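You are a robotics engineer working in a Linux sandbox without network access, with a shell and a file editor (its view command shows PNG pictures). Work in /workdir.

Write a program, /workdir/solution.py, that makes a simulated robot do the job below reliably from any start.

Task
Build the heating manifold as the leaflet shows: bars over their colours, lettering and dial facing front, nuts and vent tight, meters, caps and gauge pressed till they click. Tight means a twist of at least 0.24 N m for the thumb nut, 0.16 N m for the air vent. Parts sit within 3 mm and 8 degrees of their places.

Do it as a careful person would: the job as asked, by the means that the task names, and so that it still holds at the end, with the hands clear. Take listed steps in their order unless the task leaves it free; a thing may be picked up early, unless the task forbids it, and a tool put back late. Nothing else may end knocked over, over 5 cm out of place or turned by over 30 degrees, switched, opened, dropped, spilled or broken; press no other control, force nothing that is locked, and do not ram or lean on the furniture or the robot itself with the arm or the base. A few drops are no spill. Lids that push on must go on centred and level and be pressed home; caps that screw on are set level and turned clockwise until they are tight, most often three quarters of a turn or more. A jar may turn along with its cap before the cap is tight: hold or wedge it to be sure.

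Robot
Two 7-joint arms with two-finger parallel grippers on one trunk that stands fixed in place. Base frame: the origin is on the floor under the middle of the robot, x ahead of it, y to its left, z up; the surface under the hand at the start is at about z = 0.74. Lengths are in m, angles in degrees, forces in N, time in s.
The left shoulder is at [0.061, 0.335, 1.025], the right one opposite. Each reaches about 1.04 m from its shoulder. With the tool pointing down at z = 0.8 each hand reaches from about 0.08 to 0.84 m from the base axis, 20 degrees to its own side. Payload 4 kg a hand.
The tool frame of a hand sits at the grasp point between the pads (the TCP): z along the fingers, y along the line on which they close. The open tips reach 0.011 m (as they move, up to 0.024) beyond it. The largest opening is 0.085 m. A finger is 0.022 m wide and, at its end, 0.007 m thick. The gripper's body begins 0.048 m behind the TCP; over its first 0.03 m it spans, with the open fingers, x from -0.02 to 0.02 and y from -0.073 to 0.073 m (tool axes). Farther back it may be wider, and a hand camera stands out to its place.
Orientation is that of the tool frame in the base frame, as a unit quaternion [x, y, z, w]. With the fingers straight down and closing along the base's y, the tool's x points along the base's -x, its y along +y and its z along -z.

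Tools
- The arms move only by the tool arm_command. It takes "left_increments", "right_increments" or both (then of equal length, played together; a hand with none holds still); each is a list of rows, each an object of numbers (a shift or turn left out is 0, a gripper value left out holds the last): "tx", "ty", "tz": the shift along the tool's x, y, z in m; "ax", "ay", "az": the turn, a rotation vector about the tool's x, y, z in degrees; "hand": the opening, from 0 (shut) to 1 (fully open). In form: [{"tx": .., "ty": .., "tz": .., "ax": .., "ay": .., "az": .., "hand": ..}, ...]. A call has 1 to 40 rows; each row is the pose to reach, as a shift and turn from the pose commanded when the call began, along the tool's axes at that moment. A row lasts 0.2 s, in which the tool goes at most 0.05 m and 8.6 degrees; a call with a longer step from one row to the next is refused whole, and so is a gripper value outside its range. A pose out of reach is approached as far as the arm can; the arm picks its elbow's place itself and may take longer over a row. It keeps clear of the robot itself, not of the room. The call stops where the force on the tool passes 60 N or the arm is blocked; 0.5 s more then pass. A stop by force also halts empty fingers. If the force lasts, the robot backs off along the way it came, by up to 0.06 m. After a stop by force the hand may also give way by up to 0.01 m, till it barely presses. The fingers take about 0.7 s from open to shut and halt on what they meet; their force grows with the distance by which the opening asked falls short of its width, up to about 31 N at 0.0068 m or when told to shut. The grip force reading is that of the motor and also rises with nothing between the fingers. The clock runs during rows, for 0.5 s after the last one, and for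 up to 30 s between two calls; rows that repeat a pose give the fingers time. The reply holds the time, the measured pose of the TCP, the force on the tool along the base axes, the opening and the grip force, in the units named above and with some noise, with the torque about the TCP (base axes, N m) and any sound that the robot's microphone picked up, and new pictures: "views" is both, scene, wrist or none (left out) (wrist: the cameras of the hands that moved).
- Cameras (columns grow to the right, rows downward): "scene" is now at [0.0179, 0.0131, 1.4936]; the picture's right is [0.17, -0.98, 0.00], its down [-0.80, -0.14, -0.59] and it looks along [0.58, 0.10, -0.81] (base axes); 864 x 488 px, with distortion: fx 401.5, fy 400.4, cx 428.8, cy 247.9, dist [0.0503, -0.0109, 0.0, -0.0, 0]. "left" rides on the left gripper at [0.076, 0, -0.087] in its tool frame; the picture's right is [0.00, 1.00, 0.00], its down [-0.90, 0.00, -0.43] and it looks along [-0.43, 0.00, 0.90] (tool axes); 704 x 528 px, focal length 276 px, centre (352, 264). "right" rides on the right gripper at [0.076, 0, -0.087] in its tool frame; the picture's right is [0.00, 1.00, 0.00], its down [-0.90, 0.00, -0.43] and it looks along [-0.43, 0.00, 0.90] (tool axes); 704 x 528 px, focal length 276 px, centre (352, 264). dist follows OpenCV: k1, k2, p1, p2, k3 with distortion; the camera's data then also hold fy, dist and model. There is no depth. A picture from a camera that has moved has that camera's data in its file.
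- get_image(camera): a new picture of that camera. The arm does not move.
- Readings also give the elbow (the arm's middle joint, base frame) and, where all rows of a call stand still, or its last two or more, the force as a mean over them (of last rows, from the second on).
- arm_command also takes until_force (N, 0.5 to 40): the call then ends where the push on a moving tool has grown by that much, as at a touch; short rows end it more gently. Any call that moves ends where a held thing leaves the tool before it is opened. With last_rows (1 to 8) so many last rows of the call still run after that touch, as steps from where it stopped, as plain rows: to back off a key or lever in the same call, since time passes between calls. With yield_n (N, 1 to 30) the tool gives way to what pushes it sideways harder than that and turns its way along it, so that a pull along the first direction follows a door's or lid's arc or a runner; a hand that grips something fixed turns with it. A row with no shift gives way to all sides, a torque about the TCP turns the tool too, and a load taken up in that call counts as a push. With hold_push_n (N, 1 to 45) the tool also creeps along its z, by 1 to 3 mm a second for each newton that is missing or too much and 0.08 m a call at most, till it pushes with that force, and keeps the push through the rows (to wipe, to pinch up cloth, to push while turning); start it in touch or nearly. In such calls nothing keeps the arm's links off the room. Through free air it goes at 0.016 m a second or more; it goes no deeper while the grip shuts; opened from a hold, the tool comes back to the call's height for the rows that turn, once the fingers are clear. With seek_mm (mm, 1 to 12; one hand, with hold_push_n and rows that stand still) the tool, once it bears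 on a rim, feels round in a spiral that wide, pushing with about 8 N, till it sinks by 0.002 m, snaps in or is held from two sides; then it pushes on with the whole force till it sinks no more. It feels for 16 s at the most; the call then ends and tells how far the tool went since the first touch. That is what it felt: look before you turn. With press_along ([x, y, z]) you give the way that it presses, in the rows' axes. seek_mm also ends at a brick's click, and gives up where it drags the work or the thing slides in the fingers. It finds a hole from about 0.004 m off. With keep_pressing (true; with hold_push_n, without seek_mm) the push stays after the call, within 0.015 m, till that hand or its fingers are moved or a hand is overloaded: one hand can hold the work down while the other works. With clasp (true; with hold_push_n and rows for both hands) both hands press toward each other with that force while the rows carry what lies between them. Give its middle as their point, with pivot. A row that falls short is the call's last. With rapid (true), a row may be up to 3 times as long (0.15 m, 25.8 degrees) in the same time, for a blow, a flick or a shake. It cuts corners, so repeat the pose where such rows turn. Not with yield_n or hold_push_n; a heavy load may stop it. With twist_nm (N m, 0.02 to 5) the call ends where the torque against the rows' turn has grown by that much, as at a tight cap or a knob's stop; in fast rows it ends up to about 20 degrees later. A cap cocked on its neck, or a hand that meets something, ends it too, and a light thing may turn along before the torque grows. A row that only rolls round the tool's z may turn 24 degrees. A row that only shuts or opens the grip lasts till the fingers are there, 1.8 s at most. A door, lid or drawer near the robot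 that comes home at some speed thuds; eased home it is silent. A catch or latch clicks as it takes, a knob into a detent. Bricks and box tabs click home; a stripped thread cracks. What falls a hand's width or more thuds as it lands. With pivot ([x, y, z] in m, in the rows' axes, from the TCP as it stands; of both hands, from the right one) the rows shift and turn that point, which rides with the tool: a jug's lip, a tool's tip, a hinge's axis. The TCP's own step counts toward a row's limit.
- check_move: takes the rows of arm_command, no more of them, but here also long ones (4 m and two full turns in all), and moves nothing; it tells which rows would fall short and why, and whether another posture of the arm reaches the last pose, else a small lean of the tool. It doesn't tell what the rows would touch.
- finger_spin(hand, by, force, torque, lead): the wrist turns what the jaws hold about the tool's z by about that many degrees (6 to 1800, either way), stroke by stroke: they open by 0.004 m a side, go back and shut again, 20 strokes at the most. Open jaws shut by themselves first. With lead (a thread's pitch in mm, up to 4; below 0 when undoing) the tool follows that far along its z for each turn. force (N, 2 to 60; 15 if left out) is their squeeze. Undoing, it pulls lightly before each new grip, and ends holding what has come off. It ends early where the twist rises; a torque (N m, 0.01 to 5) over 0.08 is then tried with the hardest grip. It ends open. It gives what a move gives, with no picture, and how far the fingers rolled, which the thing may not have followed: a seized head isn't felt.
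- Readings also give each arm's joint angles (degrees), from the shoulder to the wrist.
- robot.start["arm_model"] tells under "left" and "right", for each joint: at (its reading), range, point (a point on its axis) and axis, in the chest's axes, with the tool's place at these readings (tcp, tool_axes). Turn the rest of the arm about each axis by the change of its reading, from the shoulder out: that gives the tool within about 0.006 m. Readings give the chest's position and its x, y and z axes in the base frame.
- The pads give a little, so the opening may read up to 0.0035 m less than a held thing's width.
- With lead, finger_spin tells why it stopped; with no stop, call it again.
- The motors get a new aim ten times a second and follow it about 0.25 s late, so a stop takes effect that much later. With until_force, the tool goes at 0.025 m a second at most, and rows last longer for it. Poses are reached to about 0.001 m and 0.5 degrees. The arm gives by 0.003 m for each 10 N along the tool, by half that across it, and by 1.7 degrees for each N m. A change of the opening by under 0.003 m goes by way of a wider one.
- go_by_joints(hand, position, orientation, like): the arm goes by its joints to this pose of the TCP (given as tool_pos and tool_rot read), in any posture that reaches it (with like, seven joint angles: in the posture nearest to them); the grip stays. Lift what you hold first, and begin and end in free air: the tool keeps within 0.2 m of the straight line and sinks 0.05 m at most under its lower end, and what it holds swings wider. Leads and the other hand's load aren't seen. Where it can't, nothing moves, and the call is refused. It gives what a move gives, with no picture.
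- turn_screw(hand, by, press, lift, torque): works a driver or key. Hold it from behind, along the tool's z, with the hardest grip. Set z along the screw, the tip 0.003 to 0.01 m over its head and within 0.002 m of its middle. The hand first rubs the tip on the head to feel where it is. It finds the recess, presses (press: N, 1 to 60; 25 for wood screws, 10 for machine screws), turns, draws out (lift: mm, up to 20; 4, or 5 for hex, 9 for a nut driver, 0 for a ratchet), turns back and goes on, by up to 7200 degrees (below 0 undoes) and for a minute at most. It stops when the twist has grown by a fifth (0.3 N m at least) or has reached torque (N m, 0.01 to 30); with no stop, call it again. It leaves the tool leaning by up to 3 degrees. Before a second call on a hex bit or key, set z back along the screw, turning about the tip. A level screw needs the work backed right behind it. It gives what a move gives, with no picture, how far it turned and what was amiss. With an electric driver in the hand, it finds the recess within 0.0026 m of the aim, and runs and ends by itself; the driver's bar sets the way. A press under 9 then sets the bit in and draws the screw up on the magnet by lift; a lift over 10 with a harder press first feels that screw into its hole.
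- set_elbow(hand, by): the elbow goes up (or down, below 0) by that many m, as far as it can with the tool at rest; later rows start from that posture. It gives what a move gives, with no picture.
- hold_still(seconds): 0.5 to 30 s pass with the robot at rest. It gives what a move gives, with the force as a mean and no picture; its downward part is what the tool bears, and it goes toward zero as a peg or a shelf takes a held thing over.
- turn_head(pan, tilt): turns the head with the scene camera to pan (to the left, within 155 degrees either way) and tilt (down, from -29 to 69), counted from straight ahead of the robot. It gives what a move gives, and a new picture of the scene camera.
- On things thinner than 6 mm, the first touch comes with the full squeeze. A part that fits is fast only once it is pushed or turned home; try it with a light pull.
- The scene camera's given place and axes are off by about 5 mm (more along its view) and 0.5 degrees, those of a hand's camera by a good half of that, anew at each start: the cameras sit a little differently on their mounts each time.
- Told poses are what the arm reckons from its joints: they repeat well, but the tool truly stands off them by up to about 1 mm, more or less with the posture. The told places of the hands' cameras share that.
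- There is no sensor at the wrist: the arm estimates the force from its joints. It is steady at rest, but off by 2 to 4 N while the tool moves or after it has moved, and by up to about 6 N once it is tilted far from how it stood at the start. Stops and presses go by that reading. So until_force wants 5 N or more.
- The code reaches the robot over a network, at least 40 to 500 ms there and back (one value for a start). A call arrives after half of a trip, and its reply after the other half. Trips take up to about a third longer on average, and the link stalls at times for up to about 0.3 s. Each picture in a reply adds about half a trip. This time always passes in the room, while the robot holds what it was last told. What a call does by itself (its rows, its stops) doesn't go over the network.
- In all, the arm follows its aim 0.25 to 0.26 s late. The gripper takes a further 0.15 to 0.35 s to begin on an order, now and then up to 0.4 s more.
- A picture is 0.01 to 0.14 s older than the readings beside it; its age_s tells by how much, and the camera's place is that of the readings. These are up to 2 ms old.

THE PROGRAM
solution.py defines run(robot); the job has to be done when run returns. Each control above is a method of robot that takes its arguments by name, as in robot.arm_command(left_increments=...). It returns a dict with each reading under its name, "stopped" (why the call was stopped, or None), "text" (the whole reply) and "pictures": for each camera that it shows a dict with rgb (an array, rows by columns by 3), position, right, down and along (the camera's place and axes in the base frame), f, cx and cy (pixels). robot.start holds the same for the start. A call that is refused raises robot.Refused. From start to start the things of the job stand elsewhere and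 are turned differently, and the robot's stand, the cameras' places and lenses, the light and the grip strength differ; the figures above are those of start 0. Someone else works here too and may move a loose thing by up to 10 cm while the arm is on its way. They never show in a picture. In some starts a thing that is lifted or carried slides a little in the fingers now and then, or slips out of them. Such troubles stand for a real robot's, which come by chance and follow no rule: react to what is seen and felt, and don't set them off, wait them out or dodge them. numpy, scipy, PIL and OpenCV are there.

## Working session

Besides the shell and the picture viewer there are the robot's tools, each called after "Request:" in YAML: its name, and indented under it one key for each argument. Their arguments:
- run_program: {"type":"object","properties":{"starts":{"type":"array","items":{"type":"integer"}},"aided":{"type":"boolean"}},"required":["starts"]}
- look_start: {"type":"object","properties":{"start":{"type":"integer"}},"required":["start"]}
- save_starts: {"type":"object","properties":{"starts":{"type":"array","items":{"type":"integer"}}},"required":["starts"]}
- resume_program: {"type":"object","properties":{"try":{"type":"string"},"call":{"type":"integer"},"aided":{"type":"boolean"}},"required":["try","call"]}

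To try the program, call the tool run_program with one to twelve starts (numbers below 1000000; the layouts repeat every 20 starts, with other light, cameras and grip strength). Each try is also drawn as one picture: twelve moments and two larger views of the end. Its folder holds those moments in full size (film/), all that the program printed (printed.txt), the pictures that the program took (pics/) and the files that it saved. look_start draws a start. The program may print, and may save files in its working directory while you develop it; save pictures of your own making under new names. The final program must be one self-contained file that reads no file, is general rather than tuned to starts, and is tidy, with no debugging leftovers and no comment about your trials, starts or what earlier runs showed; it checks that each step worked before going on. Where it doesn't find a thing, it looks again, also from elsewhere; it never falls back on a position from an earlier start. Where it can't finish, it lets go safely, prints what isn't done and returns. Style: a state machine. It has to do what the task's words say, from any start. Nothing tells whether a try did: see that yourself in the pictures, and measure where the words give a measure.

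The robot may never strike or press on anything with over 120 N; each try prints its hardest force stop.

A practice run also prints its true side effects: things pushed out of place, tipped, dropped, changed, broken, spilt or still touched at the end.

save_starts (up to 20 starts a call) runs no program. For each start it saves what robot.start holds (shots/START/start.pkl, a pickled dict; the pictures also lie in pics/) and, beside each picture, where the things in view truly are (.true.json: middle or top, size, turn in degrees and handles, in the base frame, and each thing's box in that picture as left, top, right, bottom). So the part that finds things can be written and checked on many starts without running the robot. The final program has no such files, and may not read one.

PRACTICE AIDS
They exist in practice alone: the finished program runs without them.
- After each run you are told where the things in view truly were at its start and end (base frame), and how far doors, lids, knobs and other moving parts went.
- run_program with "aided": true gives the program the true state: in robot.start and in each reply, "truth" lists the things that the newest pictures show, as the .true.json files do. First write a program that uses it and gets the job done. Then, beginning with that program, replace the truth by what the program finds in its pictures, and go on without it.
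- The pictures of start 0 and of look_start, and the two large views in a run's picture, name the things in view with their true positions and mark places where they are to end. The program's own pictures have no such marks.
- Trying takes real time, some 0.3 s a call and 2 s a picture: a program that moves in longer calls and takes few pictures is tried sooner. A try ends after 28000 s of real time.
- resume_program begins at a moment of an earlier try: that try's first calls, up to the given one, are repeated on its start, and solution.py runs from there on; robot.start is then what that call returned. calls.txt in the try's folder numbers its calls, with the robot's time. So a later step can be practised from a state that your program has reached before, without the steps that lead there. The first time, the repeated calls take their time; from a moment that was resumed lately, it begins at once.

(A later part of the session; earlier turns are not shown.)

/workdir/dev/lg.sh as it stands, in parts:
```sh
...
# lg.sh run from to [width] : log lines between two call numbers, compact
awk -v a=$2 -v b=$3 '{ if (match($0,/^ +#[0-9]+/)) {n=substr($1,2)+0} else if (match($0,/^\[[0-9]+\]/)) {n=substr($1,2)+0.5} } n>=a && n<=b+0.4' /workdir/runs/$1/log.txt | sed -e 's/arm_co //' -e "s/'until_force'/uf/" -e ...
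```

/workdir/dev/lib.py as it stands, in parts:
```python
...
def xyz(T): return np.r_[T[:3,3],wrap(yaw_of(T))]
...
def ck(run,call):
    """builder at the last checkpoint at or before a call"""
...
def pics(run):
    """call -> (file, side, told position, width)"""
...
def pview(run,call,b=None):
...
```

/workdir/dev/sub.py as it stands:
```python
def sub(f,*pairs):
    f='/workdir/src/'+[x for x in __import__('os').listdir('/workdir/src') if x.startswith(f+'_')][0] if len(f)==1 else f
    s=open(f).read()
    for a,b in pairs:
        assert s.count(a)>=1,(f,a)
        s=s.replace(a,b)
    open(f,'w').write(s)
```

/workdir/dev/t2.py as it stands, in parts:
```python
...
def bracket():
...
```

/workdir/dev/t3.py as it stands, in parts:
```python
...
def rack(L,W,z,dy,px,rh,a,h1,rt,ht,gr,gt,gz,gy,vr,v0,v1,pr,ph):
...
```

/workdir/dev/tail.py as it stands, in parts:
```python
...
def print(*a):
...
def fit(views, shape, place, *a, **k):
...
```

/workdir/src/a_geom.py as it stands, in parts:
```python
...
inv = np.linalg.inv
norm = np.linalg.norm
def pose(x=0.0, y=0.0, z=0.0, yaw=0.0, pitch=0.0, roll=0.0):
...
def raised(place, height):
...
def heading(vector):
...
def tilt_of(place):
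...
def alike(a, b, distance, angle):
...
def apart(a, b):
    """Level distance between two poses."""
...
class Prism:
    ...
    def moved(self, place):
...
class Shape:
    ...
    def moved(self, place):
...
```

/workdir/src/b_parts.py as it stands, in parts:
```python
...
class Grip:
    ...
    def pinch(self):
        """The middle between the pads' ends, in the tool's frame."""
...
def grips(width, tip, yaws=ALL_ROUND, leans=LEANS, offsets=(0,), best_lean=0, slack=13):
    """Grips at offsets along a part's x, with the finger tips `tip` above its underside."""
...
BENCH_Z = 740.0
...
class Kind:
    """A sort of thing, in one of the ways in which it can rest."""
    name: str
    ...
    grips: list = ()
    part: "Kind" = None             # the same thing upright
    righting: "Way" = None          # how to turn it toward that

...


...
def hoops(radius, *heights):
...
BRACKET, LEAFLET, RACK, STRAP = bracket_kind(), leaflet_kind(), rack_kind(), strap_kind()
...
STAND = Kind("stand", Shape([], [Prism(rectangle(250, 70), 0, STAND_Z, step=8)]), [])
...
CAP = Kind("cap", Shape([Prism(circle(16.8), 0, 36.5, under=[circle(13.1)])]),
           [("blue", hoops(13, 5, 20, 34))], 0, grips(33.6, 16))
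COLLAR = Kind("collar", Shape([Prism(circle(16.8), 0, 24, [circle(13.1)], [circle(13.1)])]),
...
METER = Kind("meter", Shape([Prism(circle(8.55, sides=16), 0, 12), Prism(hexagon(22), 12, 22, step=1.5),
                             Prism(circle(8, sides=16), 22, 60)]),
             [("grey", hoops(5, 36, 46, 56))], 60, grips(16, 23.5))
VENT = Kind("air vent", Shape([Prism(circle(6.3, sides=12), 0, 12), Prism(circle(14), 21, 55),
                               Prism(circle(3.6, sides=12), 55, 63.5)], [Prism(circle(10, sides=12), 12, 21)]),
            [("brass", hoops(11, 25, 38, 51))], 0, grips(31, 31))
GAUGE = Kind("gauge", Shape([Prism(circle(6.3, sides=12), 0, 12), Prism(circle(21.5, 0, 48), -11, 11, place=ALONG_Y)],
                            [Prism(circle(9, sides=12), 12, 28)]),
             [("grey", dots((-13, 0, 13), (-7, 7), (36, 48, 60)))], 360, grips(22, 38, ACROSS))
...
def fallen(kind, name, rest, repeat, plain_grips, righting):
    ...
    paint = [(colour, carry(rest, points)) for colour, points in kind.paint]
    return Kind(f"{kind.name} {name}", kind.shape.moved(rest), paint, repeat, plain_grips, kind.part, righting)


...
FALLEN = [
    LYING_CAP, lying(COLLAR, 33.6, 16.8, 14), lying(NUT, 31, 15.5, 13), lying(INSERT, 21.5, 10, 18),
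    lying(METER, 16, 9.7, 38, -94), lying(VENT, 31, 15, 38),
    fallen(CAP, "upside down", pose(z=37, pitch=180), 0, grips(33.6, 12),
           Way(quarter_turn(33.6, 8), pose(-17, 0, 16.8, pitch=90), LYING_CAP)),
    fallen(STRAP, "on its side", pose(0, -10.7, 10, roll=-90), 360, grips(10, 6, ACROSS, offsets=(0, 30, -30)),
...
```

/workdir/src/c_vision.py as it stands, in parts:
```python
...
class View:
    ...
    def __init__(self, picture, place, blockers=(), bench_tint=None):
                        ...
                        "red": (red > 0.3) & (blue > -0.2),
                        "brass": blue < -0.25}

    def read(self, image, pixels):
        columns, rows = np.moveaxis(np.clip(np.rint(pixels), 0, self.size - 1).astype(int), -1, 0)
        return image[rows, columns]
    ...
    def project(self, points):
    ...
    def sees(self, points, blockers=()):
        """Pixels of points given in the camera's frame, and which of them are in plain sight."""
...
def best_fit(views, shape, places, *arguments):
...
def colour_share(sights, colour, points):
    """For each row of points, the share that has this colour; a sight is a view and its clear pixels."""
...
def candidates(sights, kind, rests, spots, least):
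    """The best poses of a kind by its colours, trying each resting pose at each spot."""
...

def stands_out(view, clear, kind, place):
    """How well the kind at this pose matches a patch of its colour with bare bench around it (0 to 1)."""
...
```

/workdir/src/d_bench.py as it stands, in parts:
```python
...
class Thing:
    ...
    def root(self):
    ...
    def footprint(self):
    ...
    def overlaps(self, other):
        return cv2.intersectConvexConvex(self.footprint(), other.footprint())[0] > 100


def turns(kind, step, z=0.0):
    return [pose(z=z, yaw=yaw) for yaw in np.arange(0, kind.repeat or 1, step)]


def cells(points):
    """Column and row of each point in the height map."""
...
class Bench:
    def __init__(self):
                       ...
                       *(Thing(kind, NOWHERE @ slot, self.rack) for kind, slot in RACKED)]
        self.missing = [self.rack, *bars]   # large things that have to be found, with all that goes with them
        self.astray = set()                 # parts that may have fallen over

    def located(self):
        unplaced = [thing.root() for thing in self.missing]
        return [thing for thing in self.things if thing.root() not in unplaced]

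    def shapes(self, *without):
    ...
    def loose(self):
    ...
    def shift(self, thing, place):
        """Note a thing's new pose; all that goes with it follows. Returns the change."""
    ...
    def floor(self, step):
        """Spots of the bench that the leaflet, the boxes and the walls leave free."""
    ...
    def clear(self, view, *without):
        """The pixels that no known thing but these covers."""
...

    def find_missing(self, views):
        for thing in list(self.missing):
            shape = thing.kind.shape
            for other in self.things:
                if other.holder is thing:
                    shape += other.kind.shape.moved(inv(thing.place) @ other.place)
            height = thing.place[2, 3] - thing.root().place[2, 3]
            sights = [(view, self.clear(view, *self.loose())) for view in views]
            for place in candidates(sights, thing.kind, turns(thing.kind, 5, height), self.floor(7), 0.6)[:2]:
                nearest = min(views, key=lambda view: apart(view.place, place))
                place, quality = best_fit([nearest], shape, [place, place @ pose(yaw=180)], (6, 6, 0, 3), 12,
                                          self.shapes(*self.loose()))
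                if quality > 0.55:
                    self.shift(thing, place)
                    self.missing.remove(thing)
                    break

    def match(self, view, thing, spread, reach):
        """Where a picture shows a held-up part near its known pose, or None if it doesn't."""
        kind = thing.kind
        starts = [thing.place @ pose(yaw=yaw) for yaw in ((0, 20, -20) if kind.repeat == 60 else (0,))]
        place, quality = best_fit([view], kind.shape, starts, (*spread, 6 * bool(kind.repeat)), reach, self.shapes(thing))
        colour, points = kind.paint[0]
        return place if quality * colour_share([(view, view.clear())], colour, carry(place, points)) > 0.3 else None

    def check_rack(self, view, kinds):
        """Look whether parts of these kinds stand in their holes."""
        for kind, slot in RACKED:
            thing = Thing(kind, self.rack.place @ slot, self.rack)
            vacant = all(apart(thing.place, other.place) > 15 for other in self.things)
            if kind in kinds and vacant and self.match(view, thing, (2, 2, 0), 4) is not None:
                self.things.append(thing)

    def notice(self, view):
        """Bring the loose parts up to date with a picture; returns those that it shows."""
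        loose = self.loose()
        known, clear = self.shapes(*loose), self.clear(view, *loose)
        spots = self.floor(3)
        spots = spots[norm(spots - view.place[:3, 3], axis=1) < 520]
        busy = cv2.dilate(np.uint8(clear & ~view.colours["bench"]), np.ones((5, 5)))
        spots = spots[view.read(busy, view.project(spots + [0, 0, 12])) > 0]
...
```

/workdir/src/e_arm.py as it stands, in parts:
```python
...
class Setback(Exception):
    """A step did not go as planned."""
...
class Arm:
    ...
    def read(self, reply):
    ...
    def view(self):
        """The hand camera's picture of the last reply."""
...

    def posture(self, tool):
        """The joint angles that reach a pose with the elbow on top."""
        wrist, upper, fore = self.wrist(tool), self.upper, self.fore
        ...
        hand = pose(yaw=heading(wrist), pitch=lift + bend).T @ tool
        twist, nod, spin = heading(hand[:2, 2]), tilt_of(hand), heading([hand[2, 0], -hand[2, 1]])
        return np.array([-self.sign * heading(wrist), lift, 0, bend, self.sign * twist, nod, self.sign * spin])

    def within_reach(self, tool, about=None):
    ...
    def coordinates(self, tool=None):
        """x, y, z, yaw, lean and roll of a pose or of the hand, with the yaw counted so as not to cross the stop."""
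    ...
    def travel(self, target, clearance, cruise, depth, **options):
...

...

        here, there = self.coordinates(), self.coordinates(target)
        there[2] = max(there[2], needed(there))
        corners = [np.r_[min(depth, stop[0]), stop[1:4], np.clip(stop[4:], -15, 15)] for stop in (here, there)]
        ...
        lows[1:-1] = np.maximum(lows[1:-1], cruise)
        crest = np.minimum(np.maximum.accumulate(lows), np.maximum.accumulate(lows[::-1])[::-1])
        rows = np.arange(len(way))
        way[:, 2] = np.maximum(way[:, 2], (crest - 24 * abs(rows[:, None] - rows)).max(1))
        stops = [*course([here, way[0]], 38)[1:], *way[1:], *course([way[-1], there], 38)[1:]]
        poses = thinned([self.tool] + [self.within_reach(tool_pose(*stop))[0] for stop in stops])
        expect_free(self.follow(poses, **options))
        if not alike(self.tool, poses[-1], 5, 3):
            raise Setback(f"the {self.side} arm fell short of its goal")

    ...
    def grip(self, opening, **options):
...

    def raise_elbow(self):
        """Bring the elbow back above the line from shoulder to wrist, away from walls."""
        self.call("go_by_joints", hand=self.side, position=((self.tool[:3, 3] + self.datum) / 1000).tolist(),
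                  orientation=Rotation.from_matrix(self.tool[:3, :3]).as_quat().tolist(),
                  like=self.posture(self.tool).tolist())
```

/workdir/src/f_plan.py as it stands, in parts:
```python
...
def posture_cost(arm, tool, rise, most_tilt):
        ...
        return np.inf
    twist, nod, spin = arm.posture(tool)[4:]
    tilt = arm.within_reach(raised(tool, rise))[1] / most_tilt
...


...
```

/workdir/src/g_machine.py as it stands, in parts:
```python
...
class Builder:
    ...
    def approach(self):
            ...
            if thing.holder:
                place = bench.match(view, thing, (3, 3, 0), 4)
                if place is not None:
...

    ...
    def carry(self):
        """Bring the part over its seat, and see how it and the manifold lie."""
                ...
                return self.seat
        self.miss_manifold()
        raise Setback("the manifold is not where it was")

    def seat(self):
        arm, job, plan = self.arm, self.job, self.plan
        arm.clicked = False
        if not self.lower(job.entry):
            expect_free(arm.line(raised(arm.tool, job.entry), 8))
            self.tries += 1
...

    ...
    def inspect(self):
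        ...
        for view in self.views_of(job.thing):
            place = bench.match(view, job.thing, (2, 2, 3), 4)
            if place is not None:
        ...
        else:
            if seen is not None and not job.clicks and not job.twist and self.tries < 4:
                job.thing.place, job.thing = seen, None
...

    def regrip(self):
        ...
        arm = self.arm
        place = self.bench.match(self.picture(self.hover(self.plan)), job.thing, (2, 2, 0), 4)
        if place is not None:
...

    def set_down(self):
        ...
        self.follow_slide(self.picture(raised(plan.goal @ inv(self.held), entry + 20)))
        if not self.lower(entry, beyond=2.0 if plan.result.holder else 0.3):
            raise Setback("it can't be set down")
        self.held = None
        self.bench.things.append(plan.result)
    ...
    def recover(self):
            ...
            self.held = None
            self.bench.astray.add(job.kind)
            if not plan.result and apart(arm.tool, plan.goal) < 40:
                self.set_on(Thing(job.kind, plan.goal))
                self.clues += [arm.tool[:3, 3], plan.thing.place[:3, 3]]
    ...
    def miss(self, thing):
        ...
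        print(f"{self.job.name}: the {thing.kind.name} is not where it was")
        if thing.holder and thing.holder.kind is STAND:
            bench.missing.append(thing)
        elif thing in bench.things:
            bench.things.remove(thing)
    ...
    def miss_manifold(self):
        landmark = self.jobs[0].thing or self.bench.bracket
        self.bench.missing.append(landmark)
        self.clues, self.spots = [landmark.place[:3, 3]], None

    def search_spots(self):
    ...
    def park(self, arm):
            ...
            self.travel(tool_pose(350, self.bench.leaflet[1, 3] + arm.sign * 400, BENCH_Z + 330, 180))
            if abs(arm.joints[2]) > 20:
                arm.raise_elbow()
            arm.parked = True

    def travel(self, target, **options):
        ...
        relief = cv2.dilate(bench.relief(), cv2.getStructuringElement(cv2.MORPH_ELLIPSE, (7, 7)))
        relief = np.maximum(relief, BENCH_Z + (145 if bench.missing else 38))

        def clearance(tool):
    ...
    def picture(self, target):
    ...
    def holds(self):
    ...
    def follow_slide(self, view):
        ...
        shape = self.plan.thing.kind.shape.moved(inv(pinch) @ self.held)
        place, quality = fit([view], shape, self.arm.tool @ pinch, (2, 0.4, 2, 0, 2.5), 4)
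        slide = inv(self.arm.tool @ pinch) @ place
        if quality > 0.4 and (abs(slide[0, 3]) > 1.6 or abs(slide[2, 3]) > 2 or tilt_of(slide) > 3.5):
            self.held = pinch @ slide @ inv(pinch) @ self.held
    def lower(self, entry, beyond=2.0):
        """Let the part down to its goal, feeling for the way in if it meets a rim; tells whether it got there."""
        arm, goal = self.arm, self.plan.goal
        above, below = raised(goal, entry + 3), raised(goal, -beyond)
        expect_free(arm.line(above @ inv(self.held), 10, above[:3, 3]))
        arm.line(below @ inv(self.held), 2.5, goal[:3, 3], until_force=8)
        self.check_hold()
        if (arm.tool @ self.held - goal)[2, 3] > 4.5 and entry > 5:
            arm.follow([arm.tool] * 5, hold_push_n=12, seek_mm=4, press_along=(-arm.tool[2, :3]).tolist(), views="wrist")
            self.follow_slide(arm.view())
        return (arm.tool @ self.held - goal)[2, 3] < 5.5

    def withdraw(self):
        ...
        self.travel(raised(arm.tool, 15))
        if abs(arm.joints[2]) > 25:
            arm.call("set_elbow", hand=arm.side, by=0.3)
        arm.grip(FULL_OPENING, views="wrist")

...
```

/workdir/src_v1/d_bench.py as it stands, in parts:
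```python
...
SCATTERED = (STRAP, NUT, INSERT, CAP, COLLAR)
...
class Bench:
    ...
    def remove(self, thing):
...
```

View /workdir/pics/m.png

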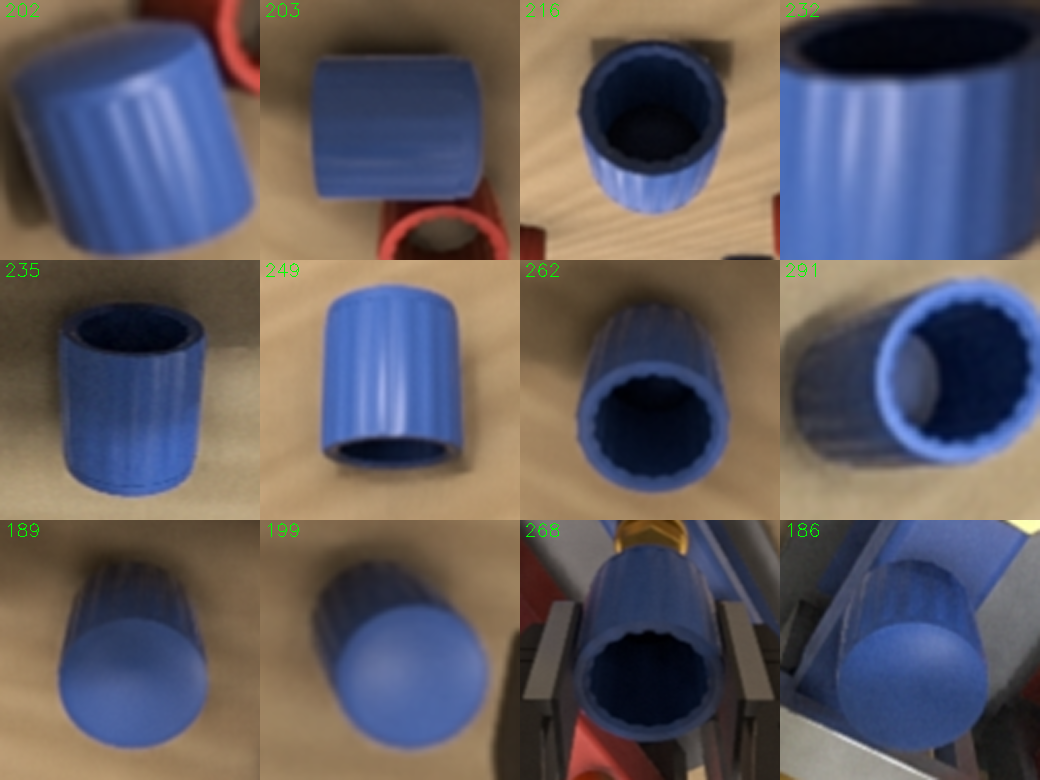

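```bash
cd /workdir && grep -h "seek_mm" runs/01[123]*/log.txt | sed -e 's/.*j3,7 [-0-9,]* \(ey[-0-9]* \)\?//' -e 's/[-0-9.]\+/N/g' -e 's/left\|right/S/g' | sort | uniq -c | cut -c1-260; grep -h "seek_mm" runs/013*/log.txt | sed -e "s/ arm_co.*j3,7//" -e 's/the [a-z]* tool went since the first//' | cut -c1-200 | head -14; cat > dev/t13.py <<'EOF'
exec(open('/workdir/dev/lib.py').read())
for call in (288,290):
    v,B=pview('013_start11',call); b=B.bench; t=b.missing[0]; print(t.kind.name,xyz(t.place),xyz(t.root().place))
    s=[(v,b.clear(v,*b.loose()))]
    print([(c,colour_share(s,c,carry(t.place,p))) for c,p in t.kind.paint])
    for p in candidates(s,t.kind,turns(t.kind,5,41),b.floor(7),0.6)[:2]:
        p2,q=best_fit([v],t.kind.shape,[p,p@pose(yaw=180)],(6,6,0,3),12); print(xyz(p),xyz(p2),q)
EOF
python3 dev/t13.py
```

```text
     17  {'the S tool went since the first touch': [N, N, N]} 
     11 @ N (S hand): it sank and bears again, or is held from two sides {'the S tool went since the first touch': [N, N, N], 'heard': 'snap'} 
     28 @ N (S hand): it sank and bears again, or is held from two sides {'the S tool went since the first touch': [N, N, N]} 
   #167 t710 -10,-12 ey-177 @ 5 (right hand): it sank and bears again, or is held from two sides {' touch': [-0.0014, -0.0001, 0.0002]} 
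   #271 t955 1,22 ey-103  {' touch': [-0.0003, 0.0005, 0.0]} 
   #276 t978 0,21 ey-103  {' touch': [0.0, 0.0005, 0.0]} 
   #142 t697 -8,12 ey276 @ 5 (left hand): it sank and bears again, or is held from two sides {' touch': [-0.0009, 0.0005, -0.0114]} 
   #253 t1044 -8,10 ey-94 @ 5 (right hand): it sank and bears again, or is held from two sides {' touch': [-0.0004, -0.0004, -0.0001]} 
   #258 t1059 -8,10 ey-96 @ 5 (right hand): it sank and bears again, or is held from two sides {' touch': [-0.0001, -0.0005, -0.0004]} 
   #263 t1073 -8,10 ey-94 @ 5 (right hand): it sank and bears again, or is held from two sides {' touch': [-0.0001, -0.0004, -0.0002]} 
   #269 t1104 3,-15 ey-259  {' touch': [0.0004, -0.0004, -0.0006]} 
   #276 t1132 3,-15 ey-260  {' touch': [0.0, 0.0008, -0.0003]} 
   #283 t1157 3,-15 ey-256 @ 5 (right hand): it sank and bears again, or is held from two sides {' touch': [-0.0048, 0.0048, -0.012]} 
   #288 t1173 3,-14 ey-257 @ 5 (right hand): it sank and bears again, or is held from two sides {' touch': [-0.0018, 0.0048, -0.0119]} 
   #293 t1189 3,-14 ey-258 @ 5 (right hand): it sank and bears again, or is held from two sides {' touch': [-0.0006, 0.0053, -0.0119]} 
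   #298 t1207 3,-15 ey-254 @ 5 (right hand): it sank and bears again, or is held from two sides {' touch': [-0.0034, 0.0046, -0.0121]} 
   #303 t1224 2,-14 ey-263 @ 5 (right hand): it sank and bears again, or is held from two sides {' touch': [0.0034, -0.0003, -0.0117]} 
red bar [527.48  58.68 780.46 -90.81] [572.47  58.04 738.46 -90.81]
[('red', np.float64(0.7916666666666666)), ('brass', np.float64(0.4166666666666667))]
[ 534.04 -103.48  781.     95.  ] [ 533.65 -104.12  781.     94.66] 0.19715205
[639.04 -40.48 781.   145.  ] [636.98 -38.95 781.   147.3 ] 0.16376057
red bar [527.48  58.68 780.46 -90.81] [572.47  58.04 738.46 -90.81]
[('red', np.float64(0.7916666666666666)), ('brass', np.float64(0.4166666666666667))]
[534.04 183.52 781.    85.  ] [531.43 188.38 781.    88.7 ] 0.3708529
[583.04 -33.48 781.   115.  ] [582.7  -38.55 781.   115.31] 0.203636
```

```bash
cd /workdir && python3 - <<'EOF'
exec(open('/workdir/dev/sub.py').read())
sub('b',
('''    part: "Kind" = None             # the same thing upright''','''    signs: list = ()                # what tells its sides apart: a colour, points, and the way that they face
    part: "Kind" = None             # the same thing upright'''),
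('''           [("blue", hoops(13, 5, 20, 34))], 0, grips(33.6, 16))''','''           [("blue", hoops(13, 5, 20, 34))], 0, grips(33.6, 16),
           [("dark", hoops(8, 0), (0, 0, -1)), ("lit", hoops(8, 37), (0, 0, 1))])'''),
('''    return Kind(f"{kind.name} {name}", kind.shape.moved(rest), paint, repeat, plain_grips, kind.part, righting)''',
'''    signs = [(colour, carry(rest, points), rest[:3, :3] @ normal) for colour, points, normal in kind.signs]
    return Kind(f"{kind.name} {name}", kind.shape.moved(rest), paint, repeat, plain_grips, signs, kind, righting)'''))
sub('c',
('''                        "brass": blue < -0.25}
''','''                        "brass": blue < -0.25}
        light = self.lab[..., 0] / np.median(self.lab[..., 0][self.colours["bench"]])
        self.colours.update(dark=light < 0.33, lit=light > 0.33, pale=light > 0.85, dull=light < 0.85)
'''),
('''def stands_out(''','''def sense(view, kind, place):
    """How well the sides that face the camera look as they should, from -1 to 1; 0 if none does."""
    votes = []
    for colour, points, normal in kind.signs:
        points = carry(place, points)
        sight = view.place[:3, 3] - points.mean(0)
        pixels, shown = view.sees(carry(inv(view.place), points))
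        if sight @ place[:3, :3] @ normal > 0.2 * norm(sight) and shown.mean() > 0.6:
            votes.append(2 * view.read(view.colours[colour], pixels[shown]).mean() - 1)
    return np.mean(votes) if votes else 0.0


def stands_out('''))
s=open('/workdir/src/d_bench.py').read()
a=s.index('    def find_missing('); 
s=s[:a]+'''    def find_missing(self, views):
        """Look for the missing holders, each as a whole with what it holds."""
        for root in list(self.missing):
            group = [(thing.kind, inv(root.place) @ thing.place) for thing in self.things if thing.root() is root]
            shape = sum((kind.shape.moved(place) for kind, place in group[1:]), group[0][0].shape.moved(group[0][1]))
            paint = [(colour, carry(place, points)) for kind, place in group if kind.shape.radius > 100
                     for colour, points in kind.paint]
            whole = Kind("whole", shape, paint, 360 if root is self.bracket else 180)
            sights = [(view, self.clear(view, *self.loose())) for view in views]
            fits = [best_fit([min(views, key=lambda view: apart(view.place, place))], shape,
                             [place, place @ pose(yaw=180)], (6, 6, 0, 3), 12, self.shapes(*self.loose()))
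                    for place in [root.place, *candidates(sights, whole, turns(whole, 5), self.floor(7), 0.55)[:3]]]
            place, quality = max(fits, key=lambda result: result[1])
            if quality > 0.55:
                self.shift(root, place)
                self.missing.remove(root)

    def match(self, view, thing, spread, heights=(0,)):
        """Where a picture shows a part in a holder near its known pose, or that much higher; None if it doesn't."""
        kind, (colour, points) = thing.kind, thing.kind.paint[0]
        best, least = None, 0.3
        for height, yaw in itertools.product(heights, (0, 20, -20) if kind.repeat == 60 else (0,)):
            place, quality = fit([view], kind.shape, thing.place @ pose(z=height, yaw=yaw),
                                 (*spread, 6 * bool(kind.repeat)), 4, self.shapes(thing))
            score = quality * colour_share([(view, view.clear())], colour, carry(place, points)) - 0.08 * bool(height)
            if score > least:
                best, least = place, score
        return best

    def check_rack(self, view, kinds):
        """Look whether parts of these kinds stand in their holes."""
        for kind, slot in RACKED:
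            thing = Thing(kind, self.rack.place @ slot, self.rack)
            vacant = all(apart(thing.place, other.place) > 15 for other in self.things)
            if kind in kinds and vacant and self.match(view, thing, (2, 2, 0)) is not None:
                self.things.append(thing)

    def guesses(self, view, clear):
        """Kinds and poses that the colours of a picture suggest. Fallen parts are only told from nearby."""
        spots = self.floor(3)
        busy = cv2.dilate(np.uint8(clear & ~view.colours["bench"]), np.ones((5, 5)))
        spots = spots[view.read(busy, view.project(spots + [0, 0, 12])) > 0]
        distances = norm(spots - view.place[:3, 3], axis=1)
        for kind in (*SCATTERED, *(kind for kind in (METER, VENT, GAUGE, *FALLEN) if kind.part in self.astray)):
            near = distances < (520 if kind in SCATTERED else min(420, 1.7 * (view.place[2, 3] - BENCH_Z)))
            rests = turns(kind, 4 if kind.part is STRAP else 12 if kind.repeat > 60 else 60)
            for place in candidates([(view, clear)], kind, rests, spots[near], 0.55):
                for yaw in {60: (0, 20, 40), 360: (0, 180)}.get(kind.repeat, (0,)):
                    yield kind, place @ pose(yaw=yaw)

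    def notice(self, view):
        """Bring the loose parts up to date with a picture; returns those that it shows."""
        known, clear = self.shapes(*self.loose()), self.clear(view, *self.loose())
        for thing in self.loose():
            if colour_share([(view, clear)], "bench", carry(thing.place, thing.kind.paint[0][1])) > 0.7:
                self.things.remove(thing)
        loose, found = self.loose(), []
        for number, (kind, place) in enumerate([(old.kind, old.place) for old in loose] + [*self.guesses(view, clear)]):
            whole = view.sees(carry(inv(view.place) @ place, kind.shape.skin[::3]))[1].mean() > 0.8
            if whole and stands_out(view, clear, kind, place) > 0.5:
                place, quality = fit([view], kind.shape, place, (3, 3, 0, 10 * bool(kind.repeat)), 4, known)
                distinct = stands_out(view, clear, kind, place)
                if quality > 0.5 and distinct > 0.7 and quality + distinct > 1.4:
                    score = quality + distinct + 0.2 * sense(view, kind, place) + 0.03 * (number < len(loose))
                    found.append((score, Thing(kind, place)))
        fresh = []
        for _, thing in sorted(found, key=lambda entry: -entry[0]):
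            rivals = fresh + [old for old in loose if thing.kind.righting and old.kind.part is not thing.kind.part]
            if not any(thing.overlaps(other) or thing.blends(other, view) for other in rivals):
                fresh.append(thing)
        self.things = [old for old in self.things if old not in loose or not any(map(old.overlaps, fresh))] + fresh
        return fresh


'''
open('/workdir/src/d_bench.py','w').write(s)
sub('d',
('''        return cv2.intersectConvexConvex(self.footprint(), other.footprint())[0] > 100
''','''        return cv2.intersectConvexConvex(self.footprint(), other.footprint())[0] > 100

    def blends(self, other, view):
        """Whether the two cover much the same part of a picture."""
        hulls = [cv2.convexHull(np.float32(view.project(carry(thing.place, thing.kind.shape.corners))))
                 for thing in (self, other)]
        return cv2.intersectConvexConvex(*hulls)[0] > 0.5 * min(map(cv2.contourArea, hulls))
'''),
('''        self.missing = [self.rack, *bars]   # large things that have to be found, with all that goes with them
        self.astray = set()                 # parts that may have fallen over
''','''        self.missing = [self.rack, *(bar.holder for bar in bars)]   # holders that have to be found
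        self.astray = set()                                         # parts that may have fallen over
'''),
('''        unplaced = [thing.root() for thing in self.missing]
        return [thing for thing in self.things if thing.root() not in unplaced]
''','''        return [thing for thing in self.things if thing.root() not in self.missing]
'''))
s=open('/workdir/src/e_arm.py').read()
a=s.index('    def raise_elbow(')
s=s[:a]+'''    def raise_elbow(self):
        """Keep the elbow above the line from shoulder to wrist, away from walls."""
        if abs(self.joints[2]) > 25:
            self.call("set_elbow", hand=self.side, by=0.3)


'''
open('/workdir/src/e_arm.py','w').write(s)
sub('e',
('''        crest = np.minimum(np.maximum.accumulate(lows), np.maximum.accumulate(lows[::-1])[::-1])
        rows = np.arange(len(way))
        way[:, 2] = np.maximum(way[:, 2], (crest - 24 * abs(rows[:, None] - rows)).max(1))
''','''        rows = np.arange(len(way))
        way[:, 2] = np.maximum(way[:, 2], (lows - 24 * np.maximum(abs(rows[:, None] - rows) - 0.5, 0)).max(1))
'''),
('''        here, there = self.coordinates(), self.coordinates(target)
        there[2]''','''        self.raise_elbow()
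        here, there = self.coordinates(), self.coordinates(target)
        there[2]'''),
('alike(self.tool, poses[-1], 5, 3)','alike(self.tool, poses[-1], 9, 3)'),
('''    def posture(self, tool):
        """The joint angles that reach a pose with the elbow on top."""''','''    def wrist_angles(self, tool):
        """The last three joint angles at a pose, with the elbow on top."""'''),
('''        twist, nod, spin = heading(hand[:2, 2]), tilt_of(hand), heading([hand[2, 0], -hand[2, 1]])
        return np.array([-self.sign * heading(wrist), lift, 0, bend, self.sign * twist, nod, self.sign * spin])
''','''        return heading(hand[:2, 2]), tilt_of(hand), heading([hand[2, 0], -hand[2, 1]])
'''))
sub('f',('arm.posture(tool)[4:]','arm.wrist_angles(tool)'))
sub('g',
('''            if abs(arm.joints[2]) > 20:
                arm.raise_elbow()
''','''            arm.raise_elbow()
'''),
('''        if abs(arm.joints[2]) > 25:
            arm.call("set_elbow", hand=arm.side, by=0.3)
''',''),
('bench.match(view, thing, (3, 3, 0), 4)','bench.match(view, thing, (3, 3, 0))'),
('bench.match(view, job.thing, (2, 2, 3), 4)','bench.match(view, job.thing, (2, 2, 3), (0, 7, 13))'),
('job.thing, (2, 2, 0), 4)','job.thing, (2, 2, 0))'),
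('''            if seen is not None and not job.clicks and not job.twist and self.tries < 4:''',
'''            if seen is not None and not (job.fast and (job.clicks or job.twist)) and self.tries < 6:'''),
('''        relief = np.maximum(relief, BENCH_Z + (145 if bench.missing else 38))
''','''        unknown = 145 if bench.missing else 38 if self.spots or not loaded else 0
        relief = np.maximum(relief, BENCH_Z + unknown)
'''),
('''        place, quality = fit([view], shape, self.arm.tool @ pinch, (2, 0.4, 2, 0, 2.5), 4)
        slide = inv(self.arm.tool @ pinch) @ place
''','''        start = self.arm.tool @ pinch
        fits = [fit([view], shape, raised(start, -drop), (2, 0.4, 2, 0, 2.5), 4) for drop in (0, 5, 10, 15)]
        place, quality = max(fits, key=lambda result: result[1] + 0.05 * (result is fits[0]))
        slide = inv(start) @ place
'''),
('''        if (arm.tool @ self.held - goal)[2, 3] > 4.5 and entry > 5:''','''        if not arm.clicked and (arm.tool @ self.held - goal)[2, 3] > 4.5 and entry > 5:'''),
('''        return (arm.tool @ self.held - goal)[2, 3] < 5.5''','''        return arm.clicked or (arm.tool @ self.held - goal)[2, 3] < 5.5'''),
('''        arm, goal = self.arm, self.plan.goal
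        above,''','''        arm, goal = self.arm, self.plan.goal
        arm.clicked = False
        above,'''),
('''        arm.clicked = False
        if not self.lower(job.entry):
''','''        if not self.lower(job.entry) and not (self.tries % 3 and "two sides" in str(arm.reply["stopped"])):
'''),
('''            self.miss_manifold()
            raise Setback("it does not go on")''','''            self.bench.astray.add(job.kind)
            self.miss_manifold()
            raise Setback("it does not go on")'''),
('''        if not self.lower(entry, beyond=2.0 if plan.result.holder else 0.3):
            raise Setback("it can't be set down")
''','''        self.lower(entry, beyond=2.0 if plan.result.holder else 0.3)
'''),
('''        if thing.holder and thing.holder.kind is STAND:
            bench.missing.append(thing)
''','''        if thing.holder and thing.holder.kind is STAND:
            bench.missing.append(thing.holder)
'''),
('''        landmark = self.jobs[0].thing or self.bench.bracket
        self.bench.missing.append(landmark)
        self.clues, self.spots = [landmark.place[:3, 3]], None
''','''        self.bench.missing.append(self.bench.bracket)
        self.clues, self.spots = [self.bench.bracket.place[:3, 3]], None
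'''))
EOF
cat > dev/t13.py <<'EOF'
exec(open('/workdir/dev/lib.py').read())
run='013_start11'
for call in (288,290,291):
    v,B=pview(run,call); b=B.bench; b.missing=[b.bracket]; old=b.bracket.place; b.shift(b.bracket,old@pose(60,-50,0,12)); t=time.time(); b.find_missing([v]); print(call,len(b.missing),xyz(inv(old)@b.bracket.place),time.time()-t)
for call in (199,202,203,216,232,235,249,262,288,291,298):
    v,B=pview(run,call); b=B.bench; b.astray={CAP}; print(call,[(t.kind.name,xyz(t.place).round()[[0,1,3]].tolist(),round(sense(v,t.kind,t.place),1)) for t in b.notice(v) if t.kind.part is CAP])
for run in ('013_start6','013_start11'):
  for call,p in pics(run).items():
    B=ck(run,call-1)
    if B.held is not None and p[3]>5 and call<272:
        v,_=pview(run,call,B); pinch=B.plan.grip.pinch(); sh=B.plan.thing.kind.shape.moved(inv(pinch)@B.held); st=v.tool@pinch
        F=[fit([v],sh,raised(st,-d),(2,0.4,2,0,2.5),4) for d in (0,5,10,15)]
        print(call,B.job.name,' '.join('%.1f:%.2f'%((inv(st)@p)[2,3],q) for p,q in F),end=' | ')
EOF
python3 dev/t13.py
```

```text
288 0 [-1.05  0.39  1.54 -0.04] 1.6818418502807617
290 0 [-0.78  0.06  1.54 -0.03] 1.600870132446289
291 1 [ 60. -50.   0.  12.] 1.819650411605835
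199 [('cap', [559.0, -330.0, -0.0], np.float64(1.0))]
202 [('cap', [559.0, -331.0, -0.0], np.float64(1.0)), ('cap on its side', [425.0, -296.0, 122.0], np.float64(1.0))]
203 [('cap', [558.0, -331.0, -0.0], np.float64(1.0)), ('cap on its side', [423.0, -293.0, -57.0], 0.0)]
216 [('cap on its side', [361.0, -110.0, -60.0], np.float64(-1.0)), ('cap', [560.0, -333.0, 0.0], 0.0)]
232 [('cap', [558.0, -330.0, -0.0], np.float64(1.0)), ('cap on its side', [424.0, 53.0, -2.0], np.float64(1.0))]
235 [('cap on its side', [424.0, 53.0, -2.0], np.float64(1.0))]
249 [('cap on its side', [361.0, 112.0, 151.0], np.float64(-1.0))]
262 [('cap', [358.0, -111.0, 60.0], np.float64(-1.0))]
288 [('cap', [359.0, -110.0, 60.0], np.float64(-1.0))]
291 [('cap', [359.0, -111.0, 0.0], np.float64(-0.5))]
298 [('cap', [558.0, -331.0, -0.0], np.float64(1.0)), ('cap upside down', [358.0, -110.0, 0.0], np.float64(0.8))]
30 red bar 1.0:0.79 1.2:0.80 9.7:0.37 14.0:0.28 | 44 blue bar 0.9:0.84 1.0:0.83 8.9:0.36 13.7:0.23 | 57 strap 1 -0.0:0.80 1.6:0.75 7.1:0.41 13.4:0.40 | 71 strap 2 -0.1:0.90 1.4:0.87 4.8:0.70 12.2:0.46 | 86 thumb nut 1 0.7:0.64 2.1:0.65 10.5:0.32 14.5:0.36 | 111 thumb nut 2 2.1:0.67 4.6:0.60 11.4:0.36 14.4:0.32 | 139 insert 1 0.3:0.88 2.5:0.87 10.3:0.51 13.9:0.51 | 142 insert 1 0.6:0.80 3.0:0.80 10.0:0.50 14.0:0.51 | 154 insert 2 1.2:0.88 2.3:0.87 10.1:0.43 15.1:0.41 | 169 insert 3 0.8:0.77 2.2:0.79 9.8:0.41 15.0:0.44 | 183 cap 1 1.7:0.81 2.1:0.78 10.5:0.31 14.9:0.31 | 198 cap 2 1.2:0.75 1.0:0.64 10.7:0.51 16.0:0.53 | 212 cap 3 0.9:0.74 1.2:0.76 10.8:0.27 16.0:0.28 | 226 air vent -0.2:0.77 1.2:0.74 8.7:0.41 14.4:0.28 | 250 meter 1 0.2:0.52 4.5:0.65 11.4:0.83 13.1:0.87 | 253 meter 1 0.2:0.56 5.6:0.64 11.0:0.78 13.2:0.79 | 255 meter 1 -0.5:0.49 5.9:0.60 11.2:0.77 13.0:0.78 | 258 meter 1 0.1:0.50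 5.4:0.67 10.6:0.76 13.2:0.75 | 260 meter 1 -0.8:0.47 4.7:0.57 10.9:0.77 12.9:0.81 | 263 meter 1 -0.0:0.52 5.4:0.66 10.5:0.72 15.6:0.46 | 266 meter 1 0.1:0.43 5.6:0.59 11.3:0.78 16.2:0.43 | 269 meter 1 0.2:0.44 4.1:0.65 10.5:0.55 15.4:0.64 | 271 meter 1 0.2:0.42 5.4:0.55 10.7:0.68 15.9:0.36 | 27 red bar 0.8:0.72 0.9:0.73 9.9:0.32 13.1:0.24 | 40 blue bar 0.9:0.77 1.1:0.78 9.7:0.37 12.7:0.28 | 53 strap 1 2.0:0.91 3.0:0.87 5.0:0.83 12.6:0.46 | 66 strap 2 -0.1:0.78 0.9:0.75 6.0:0.56 11.0:0.35 | 79 thumb nut 1 -0.6:0.59 2.1:0.53 10.5:0.35 14.3:0.39 | 106 thumb nut 2 0.6:0.54 4.2:0.20 10.6:0.35 14.2:0.41 | 136 insert 1 0.5:0.80 2.3:0.82 9.7:0.48 15.0:0.43 | 151 insert 2 -0.5:0.66 2.3:0.54 9.8:0.32 15.8:0.30 | 164 insert 3 0.9:0.68 3.1:0.70 9.5:0.31 15.4:0.30 | 167 insert 3 0.9:0.73 3.7:0.74 9.8:0.51 14.0:0.48 | 179 cap 1 1.9:0.69 2.4:0.65 10.5:0.37 15.5:0.37 | 198 cap 2 0.0:0.17 5.5:0.17 10.8:0.23 13.3:0.22 | 209 cap 2 -1.1:0.75 3.8:0.50 9.4:0.12 15.0:0.07 | 215 cap 2 -0.2:0.05 4.4:0.06 9.0:0.03 14.6:0.03 | 226 cap 2 0.2:0.04 4.0:0.04 9.2:0.03 14.3:0.04 | 241 cap 2 1.7:0.81 2.0:0.82 8.4:0.19 15.1:0.13 | 247 cap 2 0.2:0.14 3.9:0.11 11.7:0.14 15.8:0.17 | 255 cap 2 1.1:0.92 3.7:0.78 7.5:0.10 11.2:0.11 | 261 cap 2 -0.4:0.40 3.3:0.23 7.3:0.29 10.1:0.18 | 268 cap 2 0.3:0.64 5.7:0.47 7.7:0.51 16.1:0.25 | 271 cap 2 -0.1:0.57 4.3:0.55 7.3:0.46 14.1:0.31 | 
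```

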